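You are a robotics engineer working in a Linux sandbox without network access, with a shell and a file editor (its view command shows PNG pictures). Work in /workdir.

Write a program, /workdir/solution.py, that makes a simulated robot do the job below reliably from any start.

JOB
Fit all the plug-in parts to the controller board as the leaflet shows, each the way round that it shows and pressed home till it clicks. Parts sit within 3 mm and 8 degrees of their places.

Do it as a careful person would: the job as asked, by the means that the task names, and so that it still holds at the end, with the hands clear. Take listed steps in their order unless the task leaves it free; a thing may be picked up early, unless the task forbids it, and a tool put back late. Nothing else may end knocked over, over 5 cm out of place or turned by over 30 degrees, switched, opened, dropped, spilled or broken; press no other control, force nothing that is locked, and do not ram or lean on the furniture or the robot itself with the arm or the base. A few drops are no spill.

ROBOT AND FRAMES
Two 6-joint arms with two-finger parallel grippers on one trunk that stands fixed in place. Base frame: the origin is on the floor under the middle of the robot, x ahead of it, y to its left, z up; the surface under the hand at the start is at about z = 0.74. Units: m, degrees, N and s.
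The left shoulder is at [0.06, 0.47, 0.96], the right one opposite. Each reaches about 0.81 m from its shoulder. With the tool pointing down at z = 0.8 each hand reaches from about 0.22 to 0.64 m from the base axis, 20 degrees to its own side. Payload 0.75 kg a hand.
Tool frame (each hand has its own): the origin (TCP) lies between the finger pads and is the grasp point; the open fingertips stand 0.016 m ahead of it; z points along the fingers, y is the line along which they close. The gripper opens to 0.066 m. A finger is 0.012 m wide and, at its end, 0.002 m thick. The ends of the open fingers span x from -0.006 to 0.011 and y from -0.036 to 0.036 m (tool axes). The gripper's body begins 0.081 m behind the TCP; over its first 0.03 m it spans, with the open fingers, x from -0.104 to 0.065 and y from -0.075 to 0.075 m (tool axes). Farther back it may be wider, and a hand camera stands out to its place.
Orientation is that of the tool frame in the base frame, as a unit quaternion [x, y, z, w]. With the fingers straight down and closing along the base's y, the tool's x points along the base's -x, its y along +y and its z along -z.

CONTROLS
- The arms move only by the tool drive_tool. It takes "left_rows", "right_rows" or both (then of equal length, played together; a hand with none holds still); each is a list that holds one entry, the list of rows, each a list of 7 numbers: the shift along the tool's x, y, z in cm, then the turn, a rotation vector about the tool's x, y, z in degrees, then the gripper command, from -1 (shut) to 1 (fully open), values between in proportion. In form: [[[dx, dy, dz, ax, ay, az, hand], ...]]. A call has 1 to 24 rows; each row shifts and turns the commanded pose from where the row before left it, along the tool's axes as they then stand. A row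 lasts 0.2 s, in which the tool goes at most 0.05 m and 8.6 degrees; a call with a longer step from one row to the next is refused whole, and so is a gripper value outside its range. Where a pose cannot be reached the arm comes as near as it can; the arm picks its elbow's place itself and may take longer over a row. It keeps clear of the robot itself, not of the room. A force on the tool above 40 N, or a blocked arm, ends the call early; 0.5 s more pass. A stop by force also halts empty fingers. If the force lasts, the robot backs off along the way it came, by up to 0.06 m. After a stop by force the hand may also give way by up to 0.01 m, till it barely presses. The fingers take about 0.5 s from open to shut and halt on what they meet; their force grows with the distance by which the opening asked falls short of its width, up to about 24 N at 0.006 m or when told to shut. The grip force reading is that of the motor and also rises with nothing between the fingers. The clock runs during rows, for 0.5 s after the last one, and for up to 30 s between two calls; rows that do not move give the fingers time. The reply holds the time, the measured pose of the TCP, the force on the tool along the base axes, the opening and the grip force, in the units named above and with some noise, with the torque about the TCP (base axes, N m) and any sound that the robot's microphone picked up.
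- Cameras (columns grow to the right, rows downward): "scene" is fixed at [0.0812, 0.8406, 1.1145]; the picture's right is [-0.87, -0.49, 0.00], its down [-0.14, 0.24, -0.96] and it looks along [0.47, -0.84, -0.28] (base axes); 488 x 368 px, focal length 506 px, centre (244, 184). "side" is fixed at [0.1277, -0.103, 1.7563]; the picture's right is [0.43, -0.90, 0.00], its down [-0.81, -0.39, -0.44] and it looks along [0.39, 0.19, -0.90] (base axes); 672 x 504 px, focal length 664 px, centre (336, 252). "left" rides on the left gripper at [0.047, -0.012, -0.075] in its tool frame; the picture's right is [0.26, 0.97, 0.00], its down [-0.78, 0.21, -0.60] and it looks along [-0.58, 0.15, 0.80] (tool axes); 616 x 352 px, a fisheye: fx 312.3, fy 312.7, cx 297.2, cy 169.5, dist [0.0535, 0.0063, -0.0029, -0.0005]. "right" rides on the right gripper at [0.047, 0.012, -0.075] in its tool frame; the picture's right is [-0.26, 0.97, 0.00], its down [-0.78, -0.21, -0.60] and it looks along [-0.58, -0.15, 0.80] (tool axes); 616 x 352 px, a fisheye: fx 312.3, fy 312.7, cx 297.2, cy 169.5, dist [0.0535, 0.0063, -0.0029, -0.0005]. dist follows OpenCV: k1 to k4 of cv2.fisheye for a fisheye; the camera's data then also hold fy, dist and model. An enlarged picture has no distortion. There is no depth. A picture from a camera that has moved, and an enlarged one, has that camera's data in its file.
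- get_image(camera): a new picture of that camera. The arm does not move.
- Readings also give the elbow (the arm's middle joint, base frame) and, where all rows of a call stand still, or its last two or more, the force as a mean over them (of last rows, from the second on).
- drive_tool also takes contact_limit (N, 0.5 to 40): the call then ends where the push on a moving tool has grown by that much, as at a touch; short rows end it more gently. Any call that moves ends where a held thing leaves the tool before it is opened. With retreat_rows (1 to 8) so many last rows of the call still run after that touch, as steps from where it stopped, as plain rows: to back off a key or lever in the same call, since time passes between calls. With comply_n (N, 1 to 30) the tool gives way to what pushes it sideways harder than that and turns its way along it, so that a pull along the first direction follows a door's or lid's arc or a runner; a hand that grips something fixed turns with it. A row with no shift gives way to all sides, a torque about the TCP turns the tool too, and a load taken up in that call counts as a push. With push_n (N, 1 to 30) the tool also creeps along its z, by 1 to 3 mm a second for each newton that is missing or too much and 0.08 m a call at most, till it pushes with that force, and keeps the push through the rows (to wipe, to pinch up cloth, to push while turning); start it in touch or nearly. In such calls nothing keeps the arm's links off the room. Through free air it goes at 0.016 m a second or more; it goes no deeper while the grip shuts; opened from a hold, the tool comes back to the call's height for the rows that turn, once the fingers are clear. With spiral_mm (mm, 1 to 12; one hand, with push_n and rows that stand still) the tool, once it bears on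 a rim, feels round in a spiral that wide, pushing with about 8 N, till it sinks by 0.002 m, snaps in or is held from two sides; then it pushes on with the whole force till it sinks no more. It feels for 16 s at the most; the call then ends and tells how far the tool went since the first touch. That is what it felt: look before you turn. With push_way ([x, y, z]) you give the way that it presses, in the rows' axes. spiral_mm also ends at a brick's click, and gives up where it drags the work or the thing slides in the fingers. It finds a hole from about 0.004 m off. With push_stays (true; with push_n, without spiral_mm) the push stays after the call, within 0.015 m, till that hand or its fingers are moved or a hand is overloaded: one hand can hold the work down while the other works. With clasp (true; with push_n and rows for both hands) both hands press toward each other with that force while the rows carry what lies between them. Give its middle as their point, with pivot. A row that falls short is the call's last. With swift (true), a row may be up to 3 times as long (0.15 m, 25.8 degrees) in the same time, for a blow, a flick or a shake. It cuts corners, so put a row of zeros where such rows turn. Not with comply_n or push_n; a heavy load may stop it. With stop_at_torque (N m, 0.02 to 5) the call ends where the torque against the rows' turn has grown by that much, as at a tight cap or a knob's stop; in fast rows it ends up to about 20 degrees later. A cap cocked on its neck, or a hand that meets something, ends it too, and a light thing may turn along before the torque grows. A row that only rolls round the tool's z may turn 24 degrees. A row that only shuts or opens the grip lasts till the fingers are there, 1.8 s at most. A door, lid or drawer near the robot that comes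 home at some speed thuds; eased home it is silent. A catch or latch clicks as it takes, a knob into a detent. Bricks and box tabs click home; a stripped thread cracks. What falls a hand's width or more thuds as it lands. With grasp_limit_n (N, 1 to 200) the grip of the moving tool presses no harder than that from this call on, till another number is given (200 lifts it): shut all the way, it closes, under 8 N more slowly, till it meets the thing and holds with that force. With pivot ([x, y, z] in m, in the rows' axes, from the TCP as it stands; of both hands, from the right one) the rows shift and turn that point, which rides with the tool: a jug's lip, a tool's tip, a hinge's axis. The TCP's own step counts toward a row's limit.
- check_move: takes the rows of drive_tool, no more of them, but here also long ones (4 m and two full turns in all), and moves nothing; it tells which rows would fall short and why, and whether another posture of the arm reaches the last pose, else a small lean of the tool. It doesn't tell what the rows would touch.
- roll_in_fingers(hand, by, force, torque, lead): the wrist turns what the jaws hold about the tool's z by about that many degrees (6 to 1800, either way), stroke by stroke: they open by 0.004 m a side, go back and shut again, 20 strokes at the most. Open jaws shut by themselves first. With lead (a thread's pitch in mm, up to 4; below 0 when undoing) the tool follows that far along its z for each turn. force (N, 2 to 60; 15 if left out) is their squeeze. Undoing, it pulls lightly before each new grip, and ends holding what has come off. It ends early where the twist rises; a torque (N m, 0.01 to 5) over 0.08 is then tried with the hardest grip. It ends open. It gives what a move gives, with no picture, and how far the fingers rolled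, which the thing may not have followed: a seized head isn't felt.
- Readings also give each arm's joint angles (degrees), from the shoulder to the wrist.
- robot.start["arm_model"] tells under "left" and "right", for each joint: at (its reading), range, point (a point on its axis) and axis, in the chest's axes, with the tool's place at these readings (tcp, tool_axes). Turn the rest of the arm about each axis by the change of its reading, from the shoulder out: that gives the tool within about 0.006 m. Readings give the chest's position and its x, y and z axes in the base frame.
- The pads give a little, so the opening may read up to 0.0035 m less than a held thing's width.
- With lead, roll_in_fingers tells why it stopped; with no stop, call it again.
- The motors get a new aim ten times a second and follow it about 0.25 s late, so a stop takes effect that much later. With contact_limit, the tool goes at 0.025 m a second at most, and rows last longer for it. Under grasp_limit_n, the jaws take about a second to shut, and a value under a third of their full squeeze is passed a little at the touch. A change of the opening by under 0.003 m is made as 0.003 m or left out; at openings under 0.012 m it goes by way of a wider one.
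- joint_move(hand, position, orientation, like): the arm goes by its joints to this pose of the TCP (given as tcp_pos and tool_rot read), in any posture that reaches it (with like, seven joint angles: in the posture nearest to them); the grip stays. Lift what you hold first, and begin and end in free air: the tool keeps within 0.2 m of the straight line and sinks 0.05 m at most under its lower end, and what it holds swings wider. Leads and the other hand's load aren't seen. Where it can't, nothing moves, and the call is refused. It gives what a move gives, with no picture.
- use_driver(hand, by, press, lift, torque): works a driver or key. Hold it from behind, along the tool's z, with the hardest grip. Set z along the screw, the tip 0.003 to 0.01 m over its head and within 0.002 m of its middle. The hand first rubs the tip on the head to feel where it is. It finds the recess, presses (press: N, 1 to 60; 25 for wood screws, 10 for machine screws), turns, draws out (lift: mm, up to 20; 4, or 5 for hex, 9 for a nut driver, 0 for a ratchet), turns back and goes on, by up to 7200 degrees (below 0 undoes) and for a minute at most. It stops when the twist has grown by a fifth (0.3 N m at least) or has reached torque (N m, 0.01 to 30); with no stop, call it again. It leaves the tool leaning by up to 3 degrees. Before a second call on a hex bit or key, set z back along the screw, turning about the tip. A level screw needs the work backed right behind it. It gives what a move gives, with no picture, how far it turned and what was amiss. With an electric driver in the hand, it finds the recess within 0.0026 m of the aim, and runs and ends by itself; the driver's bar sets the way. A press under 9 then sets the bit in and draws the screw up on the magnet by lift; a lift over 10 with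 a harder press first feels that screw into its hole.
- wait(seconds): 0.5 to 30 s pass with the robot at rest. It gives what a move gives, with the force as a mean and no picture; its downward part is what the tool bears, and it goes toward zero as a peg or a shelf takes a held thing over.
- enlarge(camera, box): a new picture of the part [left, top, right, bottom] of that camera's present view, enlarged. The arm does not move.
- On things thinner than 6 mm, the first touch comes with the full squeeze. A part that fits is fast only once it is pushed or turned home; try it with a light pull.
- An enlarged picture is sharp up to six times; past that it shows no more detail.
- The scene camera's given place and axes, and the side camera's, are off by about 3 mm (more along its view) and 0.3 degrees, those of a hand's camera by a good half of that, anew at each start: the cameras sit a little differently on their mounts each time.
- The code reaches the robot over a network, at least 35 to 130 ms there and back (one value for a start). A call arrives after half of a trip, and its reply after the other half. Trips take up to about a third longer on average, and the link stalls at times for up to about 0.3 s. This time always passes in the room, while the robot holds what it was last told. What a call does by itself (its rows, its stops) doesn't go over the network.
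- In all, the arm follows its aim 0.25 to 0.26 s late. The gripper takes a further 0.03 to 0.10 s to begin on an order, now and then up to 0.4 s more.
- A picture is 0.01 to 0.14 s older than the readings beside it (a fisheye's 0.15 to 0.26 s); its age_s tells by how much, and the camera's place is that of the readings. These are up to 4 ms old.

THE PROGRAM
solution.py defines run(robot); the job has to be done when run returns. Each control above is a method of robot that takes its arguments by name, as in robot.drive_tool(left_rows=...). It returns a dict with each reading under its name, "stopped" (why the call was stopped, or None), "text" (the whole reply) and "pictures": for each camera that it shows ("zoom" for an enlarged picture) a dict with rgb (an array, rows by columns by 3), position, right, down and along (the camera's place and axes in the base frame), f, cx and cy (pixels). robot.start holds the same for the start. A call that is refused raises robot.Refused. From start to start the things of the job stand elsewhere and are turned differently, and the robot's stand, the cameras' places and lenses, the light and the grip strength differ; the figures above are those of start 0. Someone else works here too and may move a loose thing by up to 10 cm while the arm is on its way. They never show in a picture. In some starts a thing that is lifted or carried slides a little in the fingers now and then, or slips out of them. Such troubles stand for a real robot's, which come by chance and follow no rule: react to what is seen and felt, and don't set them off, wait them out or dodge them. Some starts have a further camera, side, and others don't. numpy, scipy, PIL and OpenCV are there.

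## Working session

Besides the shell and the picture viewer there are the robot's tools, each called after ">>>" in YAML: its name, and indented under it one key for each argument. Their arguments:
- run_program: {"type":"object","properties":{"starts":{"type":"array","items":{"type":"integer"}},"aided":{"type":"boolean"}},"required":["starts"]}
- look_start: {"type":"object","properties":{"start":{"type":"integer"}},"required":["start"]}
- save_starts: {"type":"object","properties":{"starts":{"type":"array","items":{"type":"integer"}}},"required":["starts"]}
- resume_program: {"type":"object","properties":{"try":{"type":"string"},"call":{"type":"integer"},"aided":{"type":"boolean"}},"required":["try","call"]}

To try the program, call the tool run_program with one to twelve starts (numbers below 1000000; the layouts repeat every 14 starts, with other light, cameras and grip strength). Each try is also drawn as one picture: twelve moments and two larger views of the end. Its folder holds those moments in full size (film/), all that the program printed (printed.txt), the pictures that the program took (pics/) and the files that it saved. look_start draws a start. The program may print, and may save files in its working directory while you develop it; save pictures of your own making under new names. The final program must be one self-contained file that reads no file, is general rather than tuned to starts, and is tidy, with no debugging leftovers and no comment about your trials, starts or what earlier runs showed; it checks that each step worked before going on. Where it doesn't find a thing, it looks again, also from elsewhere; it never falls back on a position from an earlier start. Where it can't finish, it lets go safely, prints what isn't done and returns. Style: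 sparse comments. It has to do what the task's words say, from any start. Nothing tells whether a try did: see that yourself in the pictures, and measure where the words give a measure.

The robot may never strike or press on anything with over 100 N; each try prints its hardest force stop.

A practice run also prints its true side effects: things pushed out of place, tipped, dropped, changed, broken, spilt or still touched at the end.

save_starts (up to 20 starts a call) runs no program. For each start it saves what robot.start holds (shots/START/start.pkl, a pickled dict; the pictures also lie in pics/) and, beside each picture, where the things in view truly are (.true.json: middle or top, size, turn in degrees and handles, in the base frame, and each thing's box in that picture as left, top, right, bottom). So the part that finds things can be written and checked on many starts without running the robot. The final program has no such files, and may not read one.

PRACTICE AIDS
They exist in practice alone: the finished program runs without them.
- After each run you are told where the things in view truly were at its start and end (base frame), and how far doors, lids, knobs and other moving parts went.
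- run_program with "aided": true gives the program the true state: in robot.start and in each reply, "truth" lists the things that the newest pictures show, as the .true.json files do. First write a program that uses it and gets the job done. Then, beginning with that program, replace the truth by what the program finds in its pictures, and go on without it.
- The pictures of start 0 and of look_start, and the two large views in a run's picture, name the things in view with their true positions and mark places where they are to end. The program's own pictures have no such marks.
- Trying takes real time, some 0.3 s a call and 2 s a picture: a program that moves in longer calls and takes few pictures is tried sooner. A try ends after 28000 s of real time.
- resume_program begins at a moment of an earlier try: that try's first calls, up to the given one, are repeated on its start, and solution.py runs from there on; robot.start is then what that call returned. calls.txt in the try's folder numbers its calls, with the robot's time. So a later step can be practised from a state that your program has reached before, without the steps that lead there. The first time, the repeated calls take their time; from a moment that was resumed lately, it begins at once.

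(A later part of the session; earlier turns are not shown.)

```bash
cd /workdir; cat src/plan.py src/table.py
```

```text
# ---------------------------------------------------------------- room for the hand

class Heights:
    """How high things stand over each mm of the table."""
    ORIGIN, CELLS = np.array([0.08, -0.7]), np.array([920, 1450])
    TRUNK_FRONT, TRUNK_TOP = 0.168, 0.92

    def __init__(self, z):
        self.z = z + np.zeros(self.CELLS, np.float32)
        self.z[:self.cells(self.TRUNK_FRONT * X)[0]] = self.TRUNK_TOP
        self.grown = {0: self.z}

    @classmethod
    def cells(cls, pts):
        c = np.clip((pts[..., :2] - cls.ORIGIN) * 1000 + 0.5, 0, cls.CELLS - 1).astype(np.int32)
        return c[..., 0], c[..., 1]

    def add_block(self, outline, top):
        i, j = self.cells(outline)
        patch = self.z[i.min():i.max() + 1, j.min():j.max() + 1]
        mask = cv2.fillConvexPoly(np.zeros(patch.shape, np.uint8), cv2.convexHull(np.stack([j - j.min(), i - i.min()], 1)), 1)
        np.maximum(patch, mask * np.float32(top), out=patch)

    def add_shape(self, shape, T):
        for i in np.flatnonzero(np.sort(shape.hi - shape.lo)[:, 0] > 5e-4):
            pts = apply(T, shape.corners(i))
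            self.add_block(pts, pts[:, 2].max())

    def at(self, pts, margin=0):
        if margin not in self.grown:
            self.grown[margin] = cv2.dilate(self.z, np.ones((2 * margin + 1,) * 2, np.uint8))
        return self.grown[margin][self.cells(pts)]

    def room(self, pts, margin=0):
        return (pts[..., 2] - self.at(pts, margin)).min(-1)

    def squeeze(self, tools, width, side):
        """A cost for how tight each tool pose is (inf: it touches)."""
        fingers, body = apply(tools, finger_points(width)), apply(tools, body_points_of(side))
        near, wide = self.room(fingers), self.room(body, 4)
        cost = 0.5 * ramp(1 - near / 0.002) + 0.6 * ramp(-self.room(fingers, 2) / 0.002) + 0.2 * ramp(-self.room(fingers, 4) / 0.002)
        cost += 1.2 * ramp(1 - self.room(body, 8) / 0.012)
        return np.where((near > 0.0003) & (wide > 0.002), cost, np.inf)


# ---------------------------------------------------------------- grasps

class Pinch:
    """One way to pinch a block (mm): by two faces, or by two opposite upright edges."""

    def __init__(self, angle, width, spots, heights, cost):
        self.axes, self.width, self.cost, self.spots = rz(angle), width / 1000, cost, np.array(spots) / 1000
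        self.middle = Z * np.mean(heights) / 1000
        along, z = combinations(self.spots, np.linspace(*heights, int(np.ptp(heights)) // 2 + 2) / 1000)
        touched = np.outer(along, self.axes[:, 1]) + np.outer(z, Z)
        self.touched = (touched, touched * [-1, -1, 1])
        aside = (0,) if self.spots.max() < 0.009 else np.array([0, -1, 1]) * (self.spots.max() - 0.006)
        flip, lean, depth, aside = combinations((0, np.pi), np.arange(0, 360, 4) * RAD, np.arange(-6, 8, 1.5) / 1000, aside)
        tools = frame(rz(angle - np.pi / 2), self.middle) @ frame(ry(np.pi - lean) @ rz(flip), np.outer(aside, X)) @ \
            frame(None, np.outer(depth, Z) - TIP)
        bite = self.bite(tools)
        self.fullest = bite.max()
        good = bite > 0.12 * self.fullest
        self.tools, self.likeness = tools[good], np.stack([flip, lean // (15 * RAD), aside, depth // 0.004], 1)[good]

    def bite(self, tools):
        """How much of what is to be touched lies well on the pads, for tool poses in the part's axes."""
        shares = []
        for touched in self.touched:
            pts = apply(inv(tools), touched)
            x0, x1, _, _ = section(pts[..., 2])
            depth = TIP[2] - pts[..., 2]
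            edge = np.min([depth, pts[..., 0] - x0, x1 - pts[..., 0]], 0)
            shares.append((ramp(edge / 0.003 + 0.15) * ramp((0.017 - depth) / 0.01)).mean(-1))
        return np.minimum(*shares)

    def weakness(self, tools):
        off_centre = np.abs(apply(tools, TIP - 0.003 * Z) @ self.axes[:, 1])
        return self.cost + 2.5 * ramp(1 - self.bite(tools) / (0.7 * self.fullest)) ** 2 + 1.5 * ramp((off_centre - 0.002) / 0.015)


def pinches(sx, sy, heights, edge_cost):
    found = [Pinch(a, w, np.linspace(-n / 2, n / 2, int(n) // 2 + 1), heights, 1.0 * (n < 6)) for a, w, n in ((0, sx, sy), (np.pi / 2, sy, sx))]
    half, slant = np.hypot(sx, sy) / 2 - 0.25, np.arctan2(sy, sx)
    for skew in np.array([0, -9, 9, -18, 18]) * RAD:
        if half * abs(np.sin(skew)) < 4.2 and 12 * RAD < slant + skew < 78 * RAD:
            found += [Pinch(s * (slant + skew), 2 * half * np.cos(skew), [-s * half * np.sin(skew)], heights, edge_cost + 12 * skew ** 2)
                      for s in (1, -1)]
    return found


BLOCKS = {'driver': (23, 30, (9.5, 11.1), 2.0), 'processor': (51.7, 23, (9.5, 11.1), 2.5), 'regulator': (23, 25, (9.5, 11.1), 2.0),
          'heat sink': (14, 14, (3, 16.7), 1.2), 'relay': (22, 16, (8, 28), 1.2), 'plug': (22, 12, (8, 20), 1.2),
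          'fuse': (19, 5, (7.7, 18.5), 2.0)}


def family(kind):
    return kind if kind in BLOCKS else kind.split()[-1]


class Grasps:
    """All the tool poses, in a part's axes, that hold it."""

    def __init__(self, kind):
        self.pinches = [Pinch(a, 18, [0], (1, 15), 0) for a in (0, np.pi / 2)] if kind == 'knob' else pinches(*BLOCKS[kind])
        self.tools = np.concatenate([p.tools for p in self.pinches])
        self.cost = np.concatenate([p.weakness(p.tools) for p in self.pinches])
        way = np.concatenate([[k] * len(p.tools) for k, p in enumerate(self.pinches)])
        self.width = np.array([p.width for p in self.pinches])[way]
        self.group = np.unique(np.c_[way, np.concatenate([p.likeness for p in self.pinches])], axis=0, return_inverse=True)[1].ravel()

    def pinch_of(self, tool):
        return max(self.pinches, key=lambda p: abs(tool[:3, 1] @ p.axes[:, 0]))

    def cheapest(self, cost, n):
        """The n cheapest grasps that are unlike each other."""
        order = np.argsort(cost)[:np.isfinite(cost).sum()]
        return order[np.sort(np.unique(self.group[order], return_index=True)[1])[:n]]


grasps_of = lru_cache(1)(Grasps)


def squared_up(kind, held):
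    """The pose in the tool's axes that the pads bring a part to, from near this one."""
    middle, way = SHAPES[kind].centre * Z, held[1, :3]
    axis = unit(way * (X + Y) * (np.abs(way) > 0.17 * (kind != 'knob')) + 1e-9)
    if axis @ way < np.cos(15 * RAD):
        return held
    held = held @ twist(np.r_[0, 0, 0, cross(axis, way)], middle)
    return shifted(held, -apply(held, middle)[1] * Y)


def locate_held(views, kind, tool, held, others):
    """A sighting of a part in the fingers, which may have slid or swung between the pads."""
    part, both = tool @ squared_up(kind, held), len(views) > 1
    spread = np.kron(np.eye(2), tool[:3, :3]) * np.r_[np.array([1 + 2 * both, 0.7, 1 + 2 * both]) / 1000, np.array([2, 7, 2]) * RAD]
    seen = Sighting(views, kind, part, spread, others).refined()
    if seen.score < 0.75:
        slid = [twist(np.r_[shift * tool[:3, 2], turn * RAD * tool[:3, 1]], apply(tool, TIP)) @ part
                for shift in (0, 0.004) for turn in (0, -15, 15, -32, 32)]
        seen = seen.unless(best_of([Sighting(views, kind, T, spread, others) for T in slid], 2), 0.15)
    if both and seen.score < 0.55:
        seen = seen.unless(locate(views, kind, seen.middle, seen.middle[2], others), 0.3)
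    return seen.or_turned(0.25 if kind == 'heat sink' else 0.04) if both else seen


def opened(width, by=0.009):
    return np.clip(width + by, 0.013, 0.066)


def pose_costs(arm, tools, widths, heights):
    """For each tool pose, the cost of reaching it from above with the jaws that far open."""
    tilt = np.arccos(np.clip(-tools[:, 2, 2], -1, 1)) / RAD
    cost = np.where(tilt < 66, (tilt / 55) ** 2, np.inf)
    ok = np.isfinite(cost)
    cost[ok] += arm.chain.solve(tools[ok])[1] + 0.2 * arm.chain.solve(shifted(tools[ok], 0.03 * Z))[1]
    widths = np.broadcast_to(widths, cost.shape)
    for width in np.unique(widths):
        some = np.flatnonzero(np.isfinite(cost) & (widths == width))
        for k in range(0, len(some), 400):
            cost[some[k:k + 400]] += heights.squeeze(tools[some[k:k + 400]], width, arm.side)
    return cost


def crowding(giving, giving_width, taking, taking_width):
    """A cost for how near two hands' fingers come, for each pair of a giving and a taking grasp."""
    cost = np.full((len(giving), len(taking)), np.inf)
    tips = finger_points(0)[finger_points(0)[:, 2] > TIP[2] - 0.026]
    spread = np.outer(np.sign(tips[:, 1] + np.linspace(1e-9, -1e-9, len(tips))), Y) / 2
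    for i, (tool, width) in enumerate(zip(giving, giving_width)):
        near = taking[:, :3, 2] @ tool[:3, 2]
        ok = near < 0.26
        between, widths = inv(tool) @ taking[ok], taking_width[ok, None]
        theirs = (tips + widths[..., None] * spread) @ np.swapaxes(between[:, :3, :3], 1, 2) + between[:, None, :3, 3]
        room = np.minimum(room_at_fingers(theirs, width, 0.006),
                          room_at_fingers(apply(inv(between), tips + width * spread), widths, 0.009))
        cost[i, ok] = np.where(room > 0.0015, 2.5 * ramp(1 - room / 0.005) ** 2 + np.maximum(near[ok] + 0.3, 0), np.inf)
    return cost


def meeting(giver, giver_width, taker, taker_width, between, heights):
    """The cost and the giver's tool pose of the best place for a handover; between is the taker's tool in the giver's."""
    for hand, width, other, other_width, T in ((giver, giver_width, taker, opened(taker_width), between),
                                               (taker, taker_width, giver, opened(giver_width), inv(between))):
        steps = T @ frame(None, np.outer([0, 0.015, 0.03, 0.06], -Z))
        if min(room_at_body(apply(steps, hand_points(other_width, other.side)), hand.side).min(),
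               room_at_fingers(apply(steps, body_points_of(other.side)), width).min(),
               room_at_fingers(apply(steps[1:], finger_points(other_width)), width).min() + 0.005) < 0.007:
            return np.inf, None
    x, z, azimuth, tilt, roll = combinations((0.33, 0.41), (0.85, 0.92, 1.0), np.arange(-80, 81, 20) * RAD, np.arange(10, 115, 13) * RAD,
                                             np.arange(0, 360, 20) * RAD)
    tools = frame(pointing(azimuth - giver.side * np.pi / 2, tilt, roll), np.stack([x, 0 * x, z], 1))
    cost = 6 * (z - 0.85) + 4 * (x - 0.33)
    for arm, T in ((taker, between), (giver, np.eye(4))):
        for back in (0, 0.06):
            ok = np.isfinite(cost)
            poses = tools[ok] @ T @ frame(None, -back * Z)
            cost[ok] += arm.chain.solve(poses)[1] * (0.3 if back else 1) + 0.5 * ramp(poses[:, 1, 2] * arm.side + 0.5)
    for i in np.argsort(cost)[:40]:
        if min(heights.room(apply(tools[i] @ T, hand_points(0.04, arm.side)), 8) for arm, T in ((taker, between), (giver, np.eye(4)))) > 0.025:
            return cost[i], tools[i]
    return np.inf, None


class Route:
    """What it costs to bring a part to its place from each grasp: directly, by a stop on the table, or by the other hand."""
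    STOP, HANDOVER = 2.5, 3.5

    def __init__(self, arms, place, board, heights):
        self.place, self.heights, self.grasps = place, heights, grasps_of(family(place.kind))
        self.other = dict(zip(arms, arms[::-1]))
        self.seats = board @ place.seat @ place.turns
        self.direct = {arm: self.costs(arm, self.seats, self.grasps.tools, opened(self.grasps.width, 0.005), heights).min(0) for arm in arms}

    @staticmethod
    def costs(arm, poses, tools, widths, heights):
        return np.array([pose_costs(arm, T @ tools, widths, heights) for T in poses])

    @cached_property
    def stops(self):
        """Poses to stand the part in between the arms, the cost onward from each, and each grasp's cost by way of them."""
        g, shape = self.grasps, SHAPES[self.place.kind]
        spots = np.stack(combinations(np.arange(0.29, 0.39, 0.01), np.arange(-0.2, 0.2, 0.01), TABLE), 1)
        crowded = sum(self.heights.at(spots, margin) > TABLE + 0.001 for margin in (20, 30, 45))
        spot = spots[np.argmin(crowded + np.linalg.norm(spots - [0.35, 0, TABLE], axis=1))]
        rests = rx(np.array([90, -90] if 'fuse' in self.place.kind else [0]) * RAD)
        poses = np.array([frame(R, spot - R @ shape.middle * (X + Y) - (shape.hull @ R[2]).min() * Z)
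                          for rest in rests for R in rz(np.arange(0, 360, 30) * RAD) @ rest])
        reach = {arm: self.costs(arm, poses, g.tools, opened(g.width), self.heights) for arm in self.other}
        onward = self.STOP + np.min([(reach[arm] + self.direct[arm] + g.cost).min(1) for arm in reach], 0)
        return poses, onward, {arm: (reach[arm] + onward[:, None]).min(0) for arm in reach}

    def single_handed(self, arm):
        return np.minimum(self.direct[arm], self.stops[2][arm])

    def first_grasp(self, arm, cost, thorough):
        """The cost of the whole way and the best grasp for this arm to begin it with, given the cost of taking each."""
        g = self.grasps
        cost = cost + g.cost
        total = cost + (self.single_handed(arm) if thorough else self.direct[arm])
        if thorough:
            last = self.single_handed(self.other[arm]) + g.cost
            some, finals = g.cheapest(cost, 120), g.cheapest(last, 200)
            across = crowding(g.tools[some], g.width[some], g.tools[finals], g.width[finals]) + last[finals]
            total[some] = np.minimum(total[some], cost[some] + np.minimum(self.HANDOVER + across.min(1, initial=np.inf), 15))
        return total.min(), total.argmin()

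    def seat_for(self, arm, held, width):
        """The cost and the turn of the best way to seat the part as it is held now."""
        raised = shifted(self.seats, 0.3 * self.place.depth * Z)
        costs = self.costs(arm, raised, inv(held)[None], opened(width, 0.005), self.heights)[:, 0]
        return costs.min() + self.grasps.pinch_of(inv(held)).weakness(inv(held)[None])[0], self.place.turns[costs.argmin()]

    def fits(self, arm, seat, held, width):
        tool = shifted(seat, 0.5 * self.place.depth * Z) @ inv(held)
        return pose_costs(arm, tool[None], opened(width, 0.003), self.heights)[0] < np.inf

    def stop_for(self, arm, held, width):
        """The cost and the part's pose of the best stop on the table."""
        poses, onward, _ = self.stops
        costs = pose_costs(arm, shifted(poses, 0.001 * Z) @ inv(held), opened(width), self.heights) + onward
        return costs.min(), poses[costs.argmin()]

    def handover(self, giver, held, width, whims):
        """The cost, the giver's pose, and the taker's grasp and width of the best handover."""
        g, taker = self.grasps, self.other[giver]
        cost = crowding(inv(held)[None], [width], g.tools, g.width)[0] + g.cost + np.minimum(self.single_handed(taker), 12) + whims
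        for i in g.cheapest(cost, 30):
            effort, pose = meeting(giver, width, taker, g.width[i], held @ g.tools[i], self.heights)
            if effort < 2:
                return self.HANDOVER + cost[i], (pose, g.tools[i], g.width[i])
        return np.inf, None


def pressing_pose(arms, point, heights):
    """The arm and tool pose that best bring the shut fingertips down on the point."""
    azimuth, tilt, roll = combinations(np.arange(0, 360, 15) * RAD, np.arange(5, 64, 5) * RAD, np.arange(0, 360, 30) * RAD)
    axes = pointing(azimuth, tilt, roll)
    tips = apply(frame(axes), finger_points(0)[finger_points(0)[:, 2] > TIP[2] - 0.001])
    weights = np.exp((tips[..., 2].min(1, keepdims=True) - tips[..., 2]) / 0.0004)
    touch = dot(np.swapaxes(tips, 1, 2), weights[:, None]) / weights.sum(1)[:, None]
    tools = frame(axes, point - touch)
    options = []
    for arm in arms:
        cost = pose_costs(arm, shifted(tools, 0.0015 * Z), 0.0, heights) + ramp((arm.chain.ik(tools)[:, 1] / RAD - 60) / 10) * 3
        options.append((cost.min(), arm, tools[cost.argmin()]))
    cost, arm, tool = min(options, key=lambda o: o[0])
    if not np.isfinite(cost):
        raise Setback('no way to press on it')
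    return arm, tool


# ---------------------------------------------------------------- what lies on the table

def plan_view(view, middle, cells, pitch, z):
    """The picture as if seen from above: grid points, their colours and which of them are seen."""
    steps = np.arange(-cells, cells) * pitch
    pts = np.stack(np.meshgrid(middle[0] + steps, middle[1] + steps, [z], indexing='ij'), -1)[:, :, 0]
    uv = view.project(pts)
    level = int(np.clip(np.log2(view.f * pitch / np.linalg.norm(view.eye - middle)), 0, 3))
    return pts, view.sample(uv, level), view.inside(uv)


def board_guesses(view, middle):
    """Poses of the board whose colours, seen from above, match the picture best."""
    pitch, weights = 0.003, np.array([1, 1, 0.2], np.float32)
    pts, rgb, seen = plan_view(view, middle, 120, pitch, MAT_TOP + PCB / 1000)
    mat = PAINT_TINT[PAINT_NAMES.index('mat')]
    picture = np.where(seen[..., None], tint(rgb), mat) * weights
    x, y = combinations(*[np.arange(-46, 47) * pitch] * 2)
    depth = BOARD.hits(100 * Z, np.stack([x, y, 0 * x - 100], 1))
    model = (np.where(np.isfinite(depth.min(1))[:, None], PAINT_TINT[BOARD.paint[depth.argmin(1)]], mat) * weights).reshape(93, 93, 3)
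    found = []
    for yaw in range(0, 360, 4):
        turned = cv2.warpAffine(model, cv2.getRotationMatrix2D((46, 46), yaw, 1), (93, 93), borderMode=cv2.BORDER_REPLICATE)
        _, score, _, (j, i) = cv2.minMaxLoc(cv2.matchTemplate(picture, turned, cv2.TM_CCOEFF_NORMED))
        found.append((score, frame(rz(yaw * RAD), [*pts[i + 46, j + 46, :2], MAT_TOP])))
    best = max(found, key=lambda f: f[0])[1]
    return best, best @ frame(rz(np.pi))


def square(n):
    return np.ones((n, n), np.uint8)


def patches(mask):
    """The connected patches of a mask, as arrays of cells."""
    _, labels, stats, _ = cv2.connectedComponentsWithStats(mask.astype(np.uint8))
    return [np.argwhere(labels[i:i + h, j:j + w] == k) + [i, j] for k, (j, i, w, h, _) in enumerate(stats) if k]


def peaks(signs, least):
    cells = np.argwhere((signs == cv2.dilate(signs, square(17))) & (signs > least))
    return cells[np.argsort(-signs[tuple(cells.T)])]


def strays(view, kind, things):
    """Points over the board, the first of the things, whose colour suits that kind of part better than what should be there."""
    board = things[0][1]
    pts, rgb, seen = plan_view(view, apply(board, BOARD.middle), 100, 0.0014, MAT_TOP + 0.03)
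    depth, paint = np.full(seen.shape, np.inf), np.full(seen.shape, PAINT_NAMES.index('mat'))
    for shape, T in things:
        hits = shape.hits(apply(inv(T), view.eye), (pts - view.eye).reshape(-1, 3) @ T[:3, :3]).reshape(*seen.shape, -1)
        paint, depth = np.where(hits.min(2) < depth, shape.paint[hits.argmin(2)], paint), np.minimum(hits.min(2), depth)
    tints = tint(rgb)
    known = np.max([cv2.dilate(np.uint8(paint == p), square(3)) * likeness(tints, p) for p in np.unique(paint)], 0)
    like = np.max([likeness(tints, p) for p in set(SHAPES[kind].paint)], 0)
    near = cv2.dilate(np.uint8(np.isfinite(depth)), square(31))
    signs = cv2.GaussianBlur(np.float32(near * seen * ramp(4 * (like - known))), (0, 0), 3)
    return [(signs[i, j], pts[i, j]) for i, j in peaks(signs, 0.2)]


GREY_PARTS = {'heat sink': (1, -0.3), 'regulator': (0.8, 0.9), 'knob': (-0.1, 1)}


class Chart:
    """The table from above, mm by mm, put together from the hands' pictures."""
    HUES = np.array([PAINT_NAMES.index(p) for p in (*DRIVER_PAINTS, 'teal', 'orange', 'green', 'pink', 'metal', 'wood', 'mat')])
    BLACK, GREY, WOOD, MAT, BARE = (PAINT_NAMES.index(p) for p in ('black', 'metal', 'wood', 'mat', 'table'))

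    def __init__(self, board):
        self.board = board
        self.tints = np.zeros((*Heights.CELLS, 3), np.float16)
        self.rough, self.merit = np.zeros((2, *Heights.CELLS), np.float16)

    @staticmethod
    def points(cells):
        return np.concatenate([cells / 1000 + Heights.ORIGIN, np.full((len(cells), 1), MAT_TOP)], 1)

    def add(self, view, point, reach, anew=False):
        """Chart a picture where it has the best view so far or, anew, wherever it has a fair one."""
        n = int(reach * 1000)
        i, j = np.clip(Heights.cells(point), n, Heights.CELLS - n)
        pts, rgb, seen = plan_view(view, self.points(np.array([[i, j]]))[0], n, 0.001, MAT_TOP)
        way = view.eye - pts
        seen &= ~BOARD_ROOM.hides(apply(inv(self.board), view.eye), apply(inv(self.board), pts.reshape(-1, 3))).reshape(seen.shape)
        tints = tint(rgb)
        steep = np.hypot(*np.gradient(tints[..., 2]))
        rough = cv2.blur(np.where(cv2.erode(seen.astype(np.uint8), square(5)), np.minimum(steep, 0.2), 0), (5, 5))
        merit = seen * way[..., 2] ** 2 / dot(way, way) ** 1.25
        window = np.s_[i - n:i + n, j - n:j + n]
        use = seen & (units(way)[..., 2] > 0.55) if anew else merit > self.merit[window]
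        for layer, values in ((self.tints, tints), (self.rough, rough), (self.merit, merit)):
            layer[window][use] = values[use]

    @staticmethod
    def shadow(seen):
        """The cells that a sighted part covers in its last picture."""
        hull, view = apply(seen.pose, SHAPES[seen.kind].hull), seen.views[-1]
        pts = view.ground(view.project(np.concatenate([hull + 0.004 * way for way in (X, Y, -X, -Y)])), MAT_TOP)
        return cv2.fillConvexPoly(np.zeros(Heights.CELLS, np.uint8), cv2.convexHull(np.stack(Heights.cells(pts)[::-1], 1)), 1) > 0

    def ground_at(self, point):
        return min(self.ground[Heights.cells(point)], MAT_TOP)

    def hue_off(self, paint):
        return np.hypot(*np.moveaxis(self.tints[..., :2] - PAINT_TINT[paint, :2], -1, 0))

    def lay_out(self):
        """Find the mat, and the leaflet that leans behind it."""
        plain = cv2.morphologyEx(((self.hue_off(self.MAT) < 0.06) & (self.merit > 0)).astype(np.uint8), cv2.MORPH_OPEN, square(15))
        cells = [p for p in patches(plain) if len(p) > 8000]
        if not cells:
            raise Setback('the mat was not found')
        centre, size, angle = cv2.minAreaRect(np.concatenate(cells))
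        quarter = round(angle / 90)
        self.mat = frame(rz((angle - 90 * quarter) * RAD), self.points(np.array([centre]))[0])
        self.half = np.roll(size, quarter) / 2000 + 0.004
        self.slab = Solid([box(0, 0, -12, *(self.half * 2000), -1, 'mat')])
        x, y = self.half[0] + np.arange(8, 100) / 1000, np.arange(-360, 360) / 1000
        light = self.tints[..., 2][Heights.cells(apply(self.mat, np.stack(combinations(x, y, 0.0), 1)))].reshape(len(x), -1)
        rise = cv2.blur(np.float32(light[4:] - light[:-4]), (15, 1))
        row = np.median(rise[:, 210:-210], axis=1).argmax()
        foot = np.minimum(rise[max(row - 3, 0):row + 4].max(0), 0.15)
        left = y[np.convolve(foot, np.ones(420), 'valid').argmax()]
        self.leaflet = x[row] + 0.006, left - 0.012, left + 0.432
        i, j = np.indices(Heights.CELLS, np.float32) / 1000
        x, y = (np.float32(k[0]) * i + np.float32(k[1]) * j + np.float32(k @ [*Heights.ORIGIN, 0, 1]) for k in inv(self.mat)[:2])
        self.beyond = np.maximum(np.abs(x) - self.half[0], np.abs(y) - self.half[1]).astype(np.float16)
        behind = x - self.leaflet[0]
        wide = np.maximum(self.leaflet[1] - y, y - self.leaflet[2])
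        self.ground = np.where(self.beyond < 0, MAT_TOP, TABLE + np.clip(1.9 * behind, 0, 0.27) * (wide < 0)).astype(np.float32)
        self.open = ((behind < -0.009) | (wide > 0.2 * behind)) & (np.abs(x + 0.05) < 0.27) & (np.abs(y) < 0.53)
        self.label = (np.abs(x + self.half[0] - 0.016) < 0.014) & (np.abs(y) < 0.086)

    def sort_out(self):
        """Tell what stands out from the ground: cloths, and small things by their paints."""
        on_mat, rim = self.beyond < -0.007, np.abs(self.beyond - 0.001) < 0.008
        light, tinted = self.tints[..., 2], self.hue_off(self.BARE)
        self.cloth = np.zeros(Heights.CELLS, np.uint8)
        for cells in patches(cv2.morphologyEx(np.uint8(self.open & (self.beyond > 0.004) & (tinted > 0.2)), cv2.MORPH_OPEN, square(5))):
            self.cloth[tuple(cells.T)] = len(cells) > 2200
        self.cloth = cv2.morphologyEx(self.cloth, cv2.MORPH_CLOSE, square(21))
        odd = np.where(on_mat, self.hue_off(self.MAT) > 0.1, tinted > 0.12) | (self.rough > 0.055) | (light < 4.2)
        odd &= self.open & (self.merit > 0) & (cv2.dilate(self.cloth, square(9)) == 0)
        far = self.tints[odd][:, None, :2] - PAINT_TINT[self.HUES, :2]
        paint = self.HUES[dot(far, far).argmin(1)]
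        dark = light[odd] < 4.45
        grey = np.isin(paint, (self.GREY, self.WOOD, self.MAT))
        paint[grey] = np.where((rim | self.label)[odd] & ~dark, self.BARE, np.where(dark, self.BLACK, self.GREY))[grey]
        self.paint = np.full(Heights.CELLS, self.BARE, np.uint8)
        self.paint[odd] = paint
        self.paint[cv2.morphologyEx(np.uint8(self.paint != self.BARE), cv2.MORPH_OPEN, square(3)) == 0] = self.BARE

    def spots(self, kind):
        """Where a part of that kind may lie, with the strength of the signs, best first."""
        weights = np.zeros(len(PAINTS), np.float32)
        if kind in GREY_PARTS:
            weights[self.HUES] = -2
            weights[[self.GREY, self.BLACK]] = GREY_PARTS[kind]
        else:
            weights[[SHAPES[kind].paint[0], self.BLACK]] = 1, -0.5 if 'fuse' in kind else 0.2
        signs = cv2.GaussianBlur(weights[self.paint], (0, 0), 300 * min(SHAPES[kind].size.max(), 0.03))
        cells = peaks(signs, 0.04)
        points = self.points(cells)
        points[:, 2] = np.minimum(self.ground[tuple(cells.T)], MAT_TOP) + 0.007
        return list(zip(signs[tuple(cells.T)], points))

    def heights(self, wary, without=False):
        """Ground, cloths and loose things, these as tall as they may be or only as they surely are."""
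        things = np.uint8((self.paint != self.BARE) > without)
        things = cv2.morphologyEx(cv2.morphologyEx(things, cv2.MORPH_CLOSE, square(3)), cv2.MORPH_OPEN, square(7))
        dome = np.minimum(0.0015 * cv2.distanceTransform(self.cloth, cv2.DIST_L2, 3), 0.08)
        return Heights(self.ground + dome + cv2.erode(things, square(3 if wary else 7)) * np.float32(0.02 if wary else 0.007))
```

```bash
cd /workdir; cat src/work.py
```

```text
# ---------------------------------------------------------------- getting about and looking

class Missing(Setback):
    """A part is nowhere to be seen."""


def lookalikes(kind, places):
    """Other parts, not yet fitted, of much the same colour."""
    kinds = {p.kind for p in places if not p.filled} - {kind}
    return [k for k in sorted(kinds) if SHAPES[k].paint[0] == SHAPES[kind].paint[0] or {k, kind} <= set(GREY_PARTS) or
            {k, kind} == {'purple driver', 'blue driver'}]


def least_distance(a, b):
    return np.sqrt(np.maximum(dot(a, a)[..., None] + dot(b, b) - 2 * a @ b.T, 0).min((-1, -2)))


def laid_flat(T):
    return frame(rz(np.arctan2(T[1, 0], T[0, 0])), [*apply(T, BOARD.middle)[:2], MAT_TOP + 0.001])


class Workplace:
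    def __init__(self, robot):
        self.arms = [Arm(robot, 'left'), Arm(robot, 'right')]
        self.places = leaflet_places()
        self.cal = self.chart = None
        self.heights = Heights(0.81)
        self.mistaken, self.hints = [], []
        self.came_last, self.board_lost = self.arms[0], False

    def other(self, arm):
        return self.arms[arm is self.arms[0]]

    def free_arm(self, point):
        return min(self.arms, key=lambda arm: np.linalg.norm(point - arm.chain.shoulder) + len(arm.load))

    def seat(self, place):
        return self.cal.board @ place.seat

    def fixtures(self, but=None):
        """The board and the parts on it."""
        return [(BOARD, self.cal.board)] + [(SHAPES[p.kind], self.seat(p)) for p in self.places if p.filled and p is not but]

    def hands(self):
        return [(hand_shape(arm.width + 0.0005, arm.side), arm.pose) for arm in self.arms]

    def with_board(self, heights):
        for shape, T in self.fixtures():
            heights.add_shape(shape, T)
        return heights

    def room_at(self, arm, postures):
        """For each posture, how far the hand and the forearm stay from the things and from the other arm."""
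        other = self.other(arm)
        (elbows, wrists, tools), (elbow, wrist, tool) = arm.chain.links(np.array(postures)), other.chain.links(other.q)
        pts = apply(tools, np.concatenate([hand_points(arm.widest, arm.side), arm.load]))
        near, forearms = apply(inv(tool), pts), np.linspace(elbows, wrists, 8, axis=1)
        limb, hand = np.linspace(elbow, wrist, 8), apply(tool, hand_points(other.width, other.side))
        return np.min([self.heights.room(pts, 8), room_at_fingers(near, other.width) - 0.01, room_at_body(near, other.side) - 0.01,
                       least_distance(pts, limb) - 0.06, least_distance(forearms, hand) - 0.06, least_distance(forearms, limb) - 0.11], 0)

    def travel(self, arm, goal):
        """Through free air to a posture, by the first of several ways that has room."""
        if arm.adrift:
            arm.jump(arm.q)
        lift, self.came_last = np.eye(6)[1] * RAD, arm
        ways = [[], [arm.q - 6 * lift], [goal - 6 * lift]] + [[arm.q - k * lift, goal - k * lift] for k in (5, 10, 18)]
        ways.append([arm.q - 10 * lift, arm.home, goal - 10 * lift])
        ways.append([arm.home, np.r_[arm.home[:3], goal[3:]], goal - np.eye(6)[0] * (goal[0] - arm.home[0]) / 3])
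        tried = []
        for via in ways:
            path = [q for a, b in pairwise([arm.q, *via, goal]) for q in arm.sweep(a, b)]
            room = self.room_at(arm, [q for a, b in pairwise([arm.q] + path) for q in (a, (a + b) / 2)] + [goal])
            steps = np.arange(len(room))
            needed = np.minimum(np.minimum(room[0] + 0.003 * steps, room[-1] + 0.003 * steps[::-1]) - 0.002, 0.025)
            tried.append((np.min(room - needed), path))
            if tried[-1][0] >= 0:
                break
        note('TIGHT', arm.name, max(t[0] for t in tried) * 1e3, 'least', self.room_at(arm, max(tried, key=lambda t: t[0])[1]).min() * 1e3) if max(t[0] for t in tried) < -0.012 else None
        arm.follow(max(tried, key=lambda t: t[0])[1], 2)
        off, turned = gap(arm.pose, arm.chain.fk(goal))
        if off > 0.009 or turned > 2.5 * RAD:
            note('RESYNC', arm.name, off * 1e3, turned / RAD, f1(goal / RAD))
            arm.jump(goal)

    def park(self, arm):
        if np.abs(arm.q - arm.home).max() > 8 * RAD:
            self.travel(arm, arm.home)

    def go_alone(self, arm, T):
        self.park(self.other(arm))
        self.travel(arm, arm.chain.ik(T))

    def take_viewpoint(self, arm, point, distance, ray_cost):
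        """Bring the camera to about that distance from the point, on a line of sight that costs little."""
        way = point - arm.chain.shoulder
        angles = range(-80, 81, 20), range(-20, 61, 10), range(-160, 161, 40), (20, 29, 38)
        aside, tilt, roll, off, far = combinations(*(np.array(a) * RAD for a in angles), distance * np.array([1, 1.2, 1.5, 2]))
        axes, rays = pointing(np.arctan2(way[1], way[0]) + aside, tilt, roll), np.stack([-np.sin(off), 0 * off, np.cos(off)], 1)
        q, cost = arm.chain.solve(frame(axes, point) @ frame(None, -arm.eye * [1, 0, 1] - far[:, None] * rays))
        cost += 4 * np.log(far / distance) + (off / RAD - 29) ** 2 / 500 + 0.15 * np.abs(q - arm.q).max(1) + (tilt / RAD / 90) ** 2
        cost += ray_cost(dot(axes, rays[:, None]))
        arm.set_jaws(0.066)
        order = np.argsort(cost)[:min(np.isfinite(cost).sum(), 1500)]
        for k in range(0, len(order), 60):
            roomy = order[k:k + 60][self.room_at(arm, q[order[k:k + 60]]) > 0.015]
            if len(roomy):
                note('view', arm.name, 'far', far[roomy[0]], 'cost', cost[roomy[0]], 'ray', f1(axes[roomy[0]] @ rays[roomy[0]])) if distance == 0.15 else None
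                return self.travel(arm, q[roomy[0]])
        raise Setback('no view of that spot')

    def look_at(self, point, distance, radius, slope=25, turn=0):
        """A picture of the point from about that distance, slope and side."""
        arm = self.free_arm(point)
        way = point - arm.chain.shoulder
        wanted = pointing(np.arctan2(way[1], way[0]) + turn * RAD, slope * RAD)[:, 2]
        self.park(self.other(arm))
        self.take_viewpoint(arm, point, distance, lambda rays: (np.arccos(np.clip(rays @ wanted, -1, 1)) / (20 * RAD)) ** 2)
        return self.look_past_fingers(arm, point, radius)

    @staticmethod
    def look_past_fingers(arm, point, radius):
        view = arm.look(point, radius)
        view.seen, view.sky = finger_mask(view, arm.pose, arm.width), 1
        return view

    def look_aslant(self, point, turn):
        return [self.look_at(point, 0.16, 0.05, 35, turn + side) for side in (-50, 50)]

    def find_board(self):
        for x, y in ((0.52, 0), (0.5, 0.2), (0.5, -0.2), (0.38, 0), (0.62, 0)):
            point = np.array([x, y, MAT_TOP])
            view = self.look_at(point, 0.36, 0.2)
            T, quality, _, _ = max((fit_pose([view], BOARD, T, loose(0.015, 5), (3, 2, 2, 1, 1, 0), count=500)
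                                    for T in board_guesses(view, point)), key=lambda fit: fit[1])
            trace('board', view, [(BOARD, T)], quality)
            if quality > 0.3:
                return laid_flat(T)
        raise Setback('the board was not found')

    def check_board(self):
        """Look whether the board has been moved, and follow it if so."""
        for guess in (lambda: self.cal.board, self.find_board):
            T = guess()
            view = self.look_at(apply(T, BOARD.middle), 0.22, 0.12)
            parts = [(shape, T @ inv(self.cal.board) @ U) for shape, U in self.fixtures()[1:]]
            T, quality, _, _ = fit_pose([view], BOARD, T, LEVEL, (3, 3, 2, 2, 1, 1, 0), parts, 600)
            trace('check', view, [(BOARD, T)], quality, rel(self.cal.board, T))
            if quality > 0.4:
                break
        off, turned = gap(laid_flat(T), self.cal.board)
        if off > 0.001 or turned > 0.5 * RAD:
            self.cal.move_board(laid_flat(T))
            self.chart.board = self.cal.board
            self.take_stock()
        self.board_lost = False

    def register(self, view, others=()):
        """Tie the picture to the board that it shows, which also improves the arm's calibration. False if it shows too little."""
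        fresh = sum(s[0] is view.arm for s in self.cal.sightings) < 4
        T, quality, length, covariance = fit_pose([view], BOARD, self.cal.board, 3 * self.cal.spread(view),
                                                  (4, 4, 3, 3, 2, 2, 1, 1, 0) if fresh else (3, 2, 1, 1, 0), others, 600)
        note('sight', view.arm.name, quality, int(length), rel(self.cal.board, T))
        off, turned = gap(T, self.cal.board)
        if quality < 0.33 or self.chart and (off > 0.0025 or turned > RAD):
            return False
        self.cal.add(view, T, covariance)
        view.pose = self.cal.board @ inv(T) @ view.pose
        return True

    def tie(self, views, others):
        """Register these pictures, of which some must show the board where it was."""
        if not sum(self.register(view, others) for view in views):
            self.board_lost = True
            raise Setback('the board is not seen where it was')

    def calibrate(self, arm):
        middle = apply(self.cal.board, BOARD.middle)
        way = (middle - arm.chain.shoulder) * [1, 1, 0]
        good = 0
        for aside, tilt, roll, back in ((0, 10, 0, 11), (35, 35, -60, 9), (0, 15, -70, 9), (0, 25, -140, 9), (0, 40, 0, 10), (-35, 35, 60, 9),
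                                        (0, 15, 70, 9), (0, 25, 140, 9), (-50, 20, 0, 12), (50, 20, 0, 12), (0, 25, 30, 14), (0, 25, -30, 14)):
            tools = frame(pointing(np.arctan2(way[1], way[0]) + aside * RAD, tilt * RAD, roll * RAD),
                          middle - np.outer(np.arange(8) * 0.015, unit(way))) @ frame(None, [0.03, 0, -back / 100])
            self.go_alone(arm, tools[np.argmin(arm.chain.solve(tools)[1] + 0.3 * np.arange(8))])
            good += self.register(self.look_past_fingers(arm, apply(arm.pose @ arm.mount, [0, -0.015, 0.2]), 0.1))
            if good == 8:
                return
        raise Setback('the %s camera does not see the board well' % arm.name)

    def scan(self, point, anew=True, slope=10, turn=0):
        view = self.look_at(point, 0.27, 0.15, slope, turn)
        trace('survey', view, point=point, board=self.cal.board)
        self.chart.add(view, point, 0.2, anew)

    def survey(self, turn=0):
        """Chart all of the table that the arms can reach."""
        self.chart.merit[:], self.mistaken = 0, []
        for k, y in enumerate(np.linspace(0.42, -0.38, 6)):
            for x in (0.32, 0.49, 0.66)[::1 if k % 2 else -1]:
                self.scan(np.array([x, y, MAT_TOP]), False, 25 if turn else 10, turn)

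    def take_stock(self):
        self.chart.sort_out()
        self.heights = self.with_board(self.chart.heights(True))

    def get_bearings(self):
        for arm in self.arms:
            arm.jump(arm.home)
        self.cal = Calibration(self.arms, self.find_board())
        for arm in self.arms[::-1]:
            self.calibrate(arm)
        self.chart = Chart(self.cal.board)
        self.survey()
        self.chart.lay_out()
        self.take_stock()

    def search_board(self, kind, turn=0):
        """Note where on the board such a part may have come to lie."""
        found = []
        for x in (-0.055, 0.055):
            view = self.look_at(apply(self.cal.board, [x, 0, 0.025]), 0.22, 0.11, 10, turn)
            self.register(view, self.fixtures()[1:])
            found += strays(view, kind, self.fixtures())
            trace('strays', view, [], kind, *['%.2f %s' % (s, f1(apply(inv(self.cal.board), p) * 1e3)) for s, p in found], fixtures=[(NAME.get(id(s)), T) for s, T in self.fixtures()])
        for _, point in sorted(found, key=lambda f: -f[0])[:4]:
            if all(np.linalg.norm(point - hint) > 0.015 for hint in self.hints):
                self.hints.append(point)

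    def identify(self, views, kind, point, others):
        """A sighting, if the pictures show a part of that kind near the point rather than anything else."""
        floor = self.chart.ground_at(point) if point[2] < MAT_TOP + 0.02 else self.heights.at(point, 8)
        seen = locate(views, kind, point, floor, others)
        rivals = lookalikes(kind, self.places) if 0.4 < seen.score < 0.85 else []
        rival = max((locate(views, k, point, floor, others).evidence for k in rivals), default=0)
        trace('part', views, [(SHAPES[kind], seen.pose)], kind, seen.edges, seen.score, int(seen.evidence), int(rival), point=point, floor=floor)
        if rival > seen.evidence:
            self.mistaken.append((kind, point))
        elif seen.score > 0.62 or seen.score > 0.44 and seen.evidence > 70:
            return seen
        return None

    def inspect(self, kind, point, turn, hinted):
        """Look closely at what lies at the point, from three sides."""
        top = self.look_at(point, 0.14, 0.06, 10, turn)
        self.chart.add(top, point, 0.09, True)
        self.take_stock()
        near = [p for _, p in self.chart.spots(kind) if np.linalg.norm(p - point) < (0.012 if hinted else 0.03)]
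        if near:
            point = top.ground(top.project(np.r_[near[0][:2], MAT_TOP]), near[0][2])
        elif not hinted:
            trace('gone', top, [], kind)
            return None
        return self.identify(self.look_aslant(point, turn) + [top], kind, point, self.fixtures() + [(self.chart.slab, self.chart.mat)])

    def doubts(self, kind, point):
        return sum(k == kind and np.linalg.norm(point - p) < 0.018 for k, p in self.mistaken)

    def find(self, kind):
        """A sighting of a loose part of that kind; where it is not, look around, and then everywhere anew."""
        for turn in (0, 70, -70, None):
            for _ in range(10):
                spots = [(signs * 0.5 ** n, p) for signs, p in self.chart.spots(kind) if (n := self.doubts(kind, p)) < 2]
                hinted = bool(self.hints)
                if not hinted and not spots:
                    break
                point = self.hints.pop(0) if hinted else max(spots, key=lambda s: s[0])[1]
                note('spot', kind, f1(point * 1e3), hinted, *['%.2f' % s for s, _ in spots[:6]])
                seen = self.inspect(kind, point, (turn or 0) + 30 * self.doubts(kind, point), hinted)
                if seen:
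                    self.hints = []
                    return seen
                self.mistaken.append((kind, point))
                self.scan(point)
                self.take_stock()
            if turn is not None:
                self.survey(turn + 35)
                self.take_stock()
                self.search_board(kind, turn)
        raise Missing('it was not found')
```

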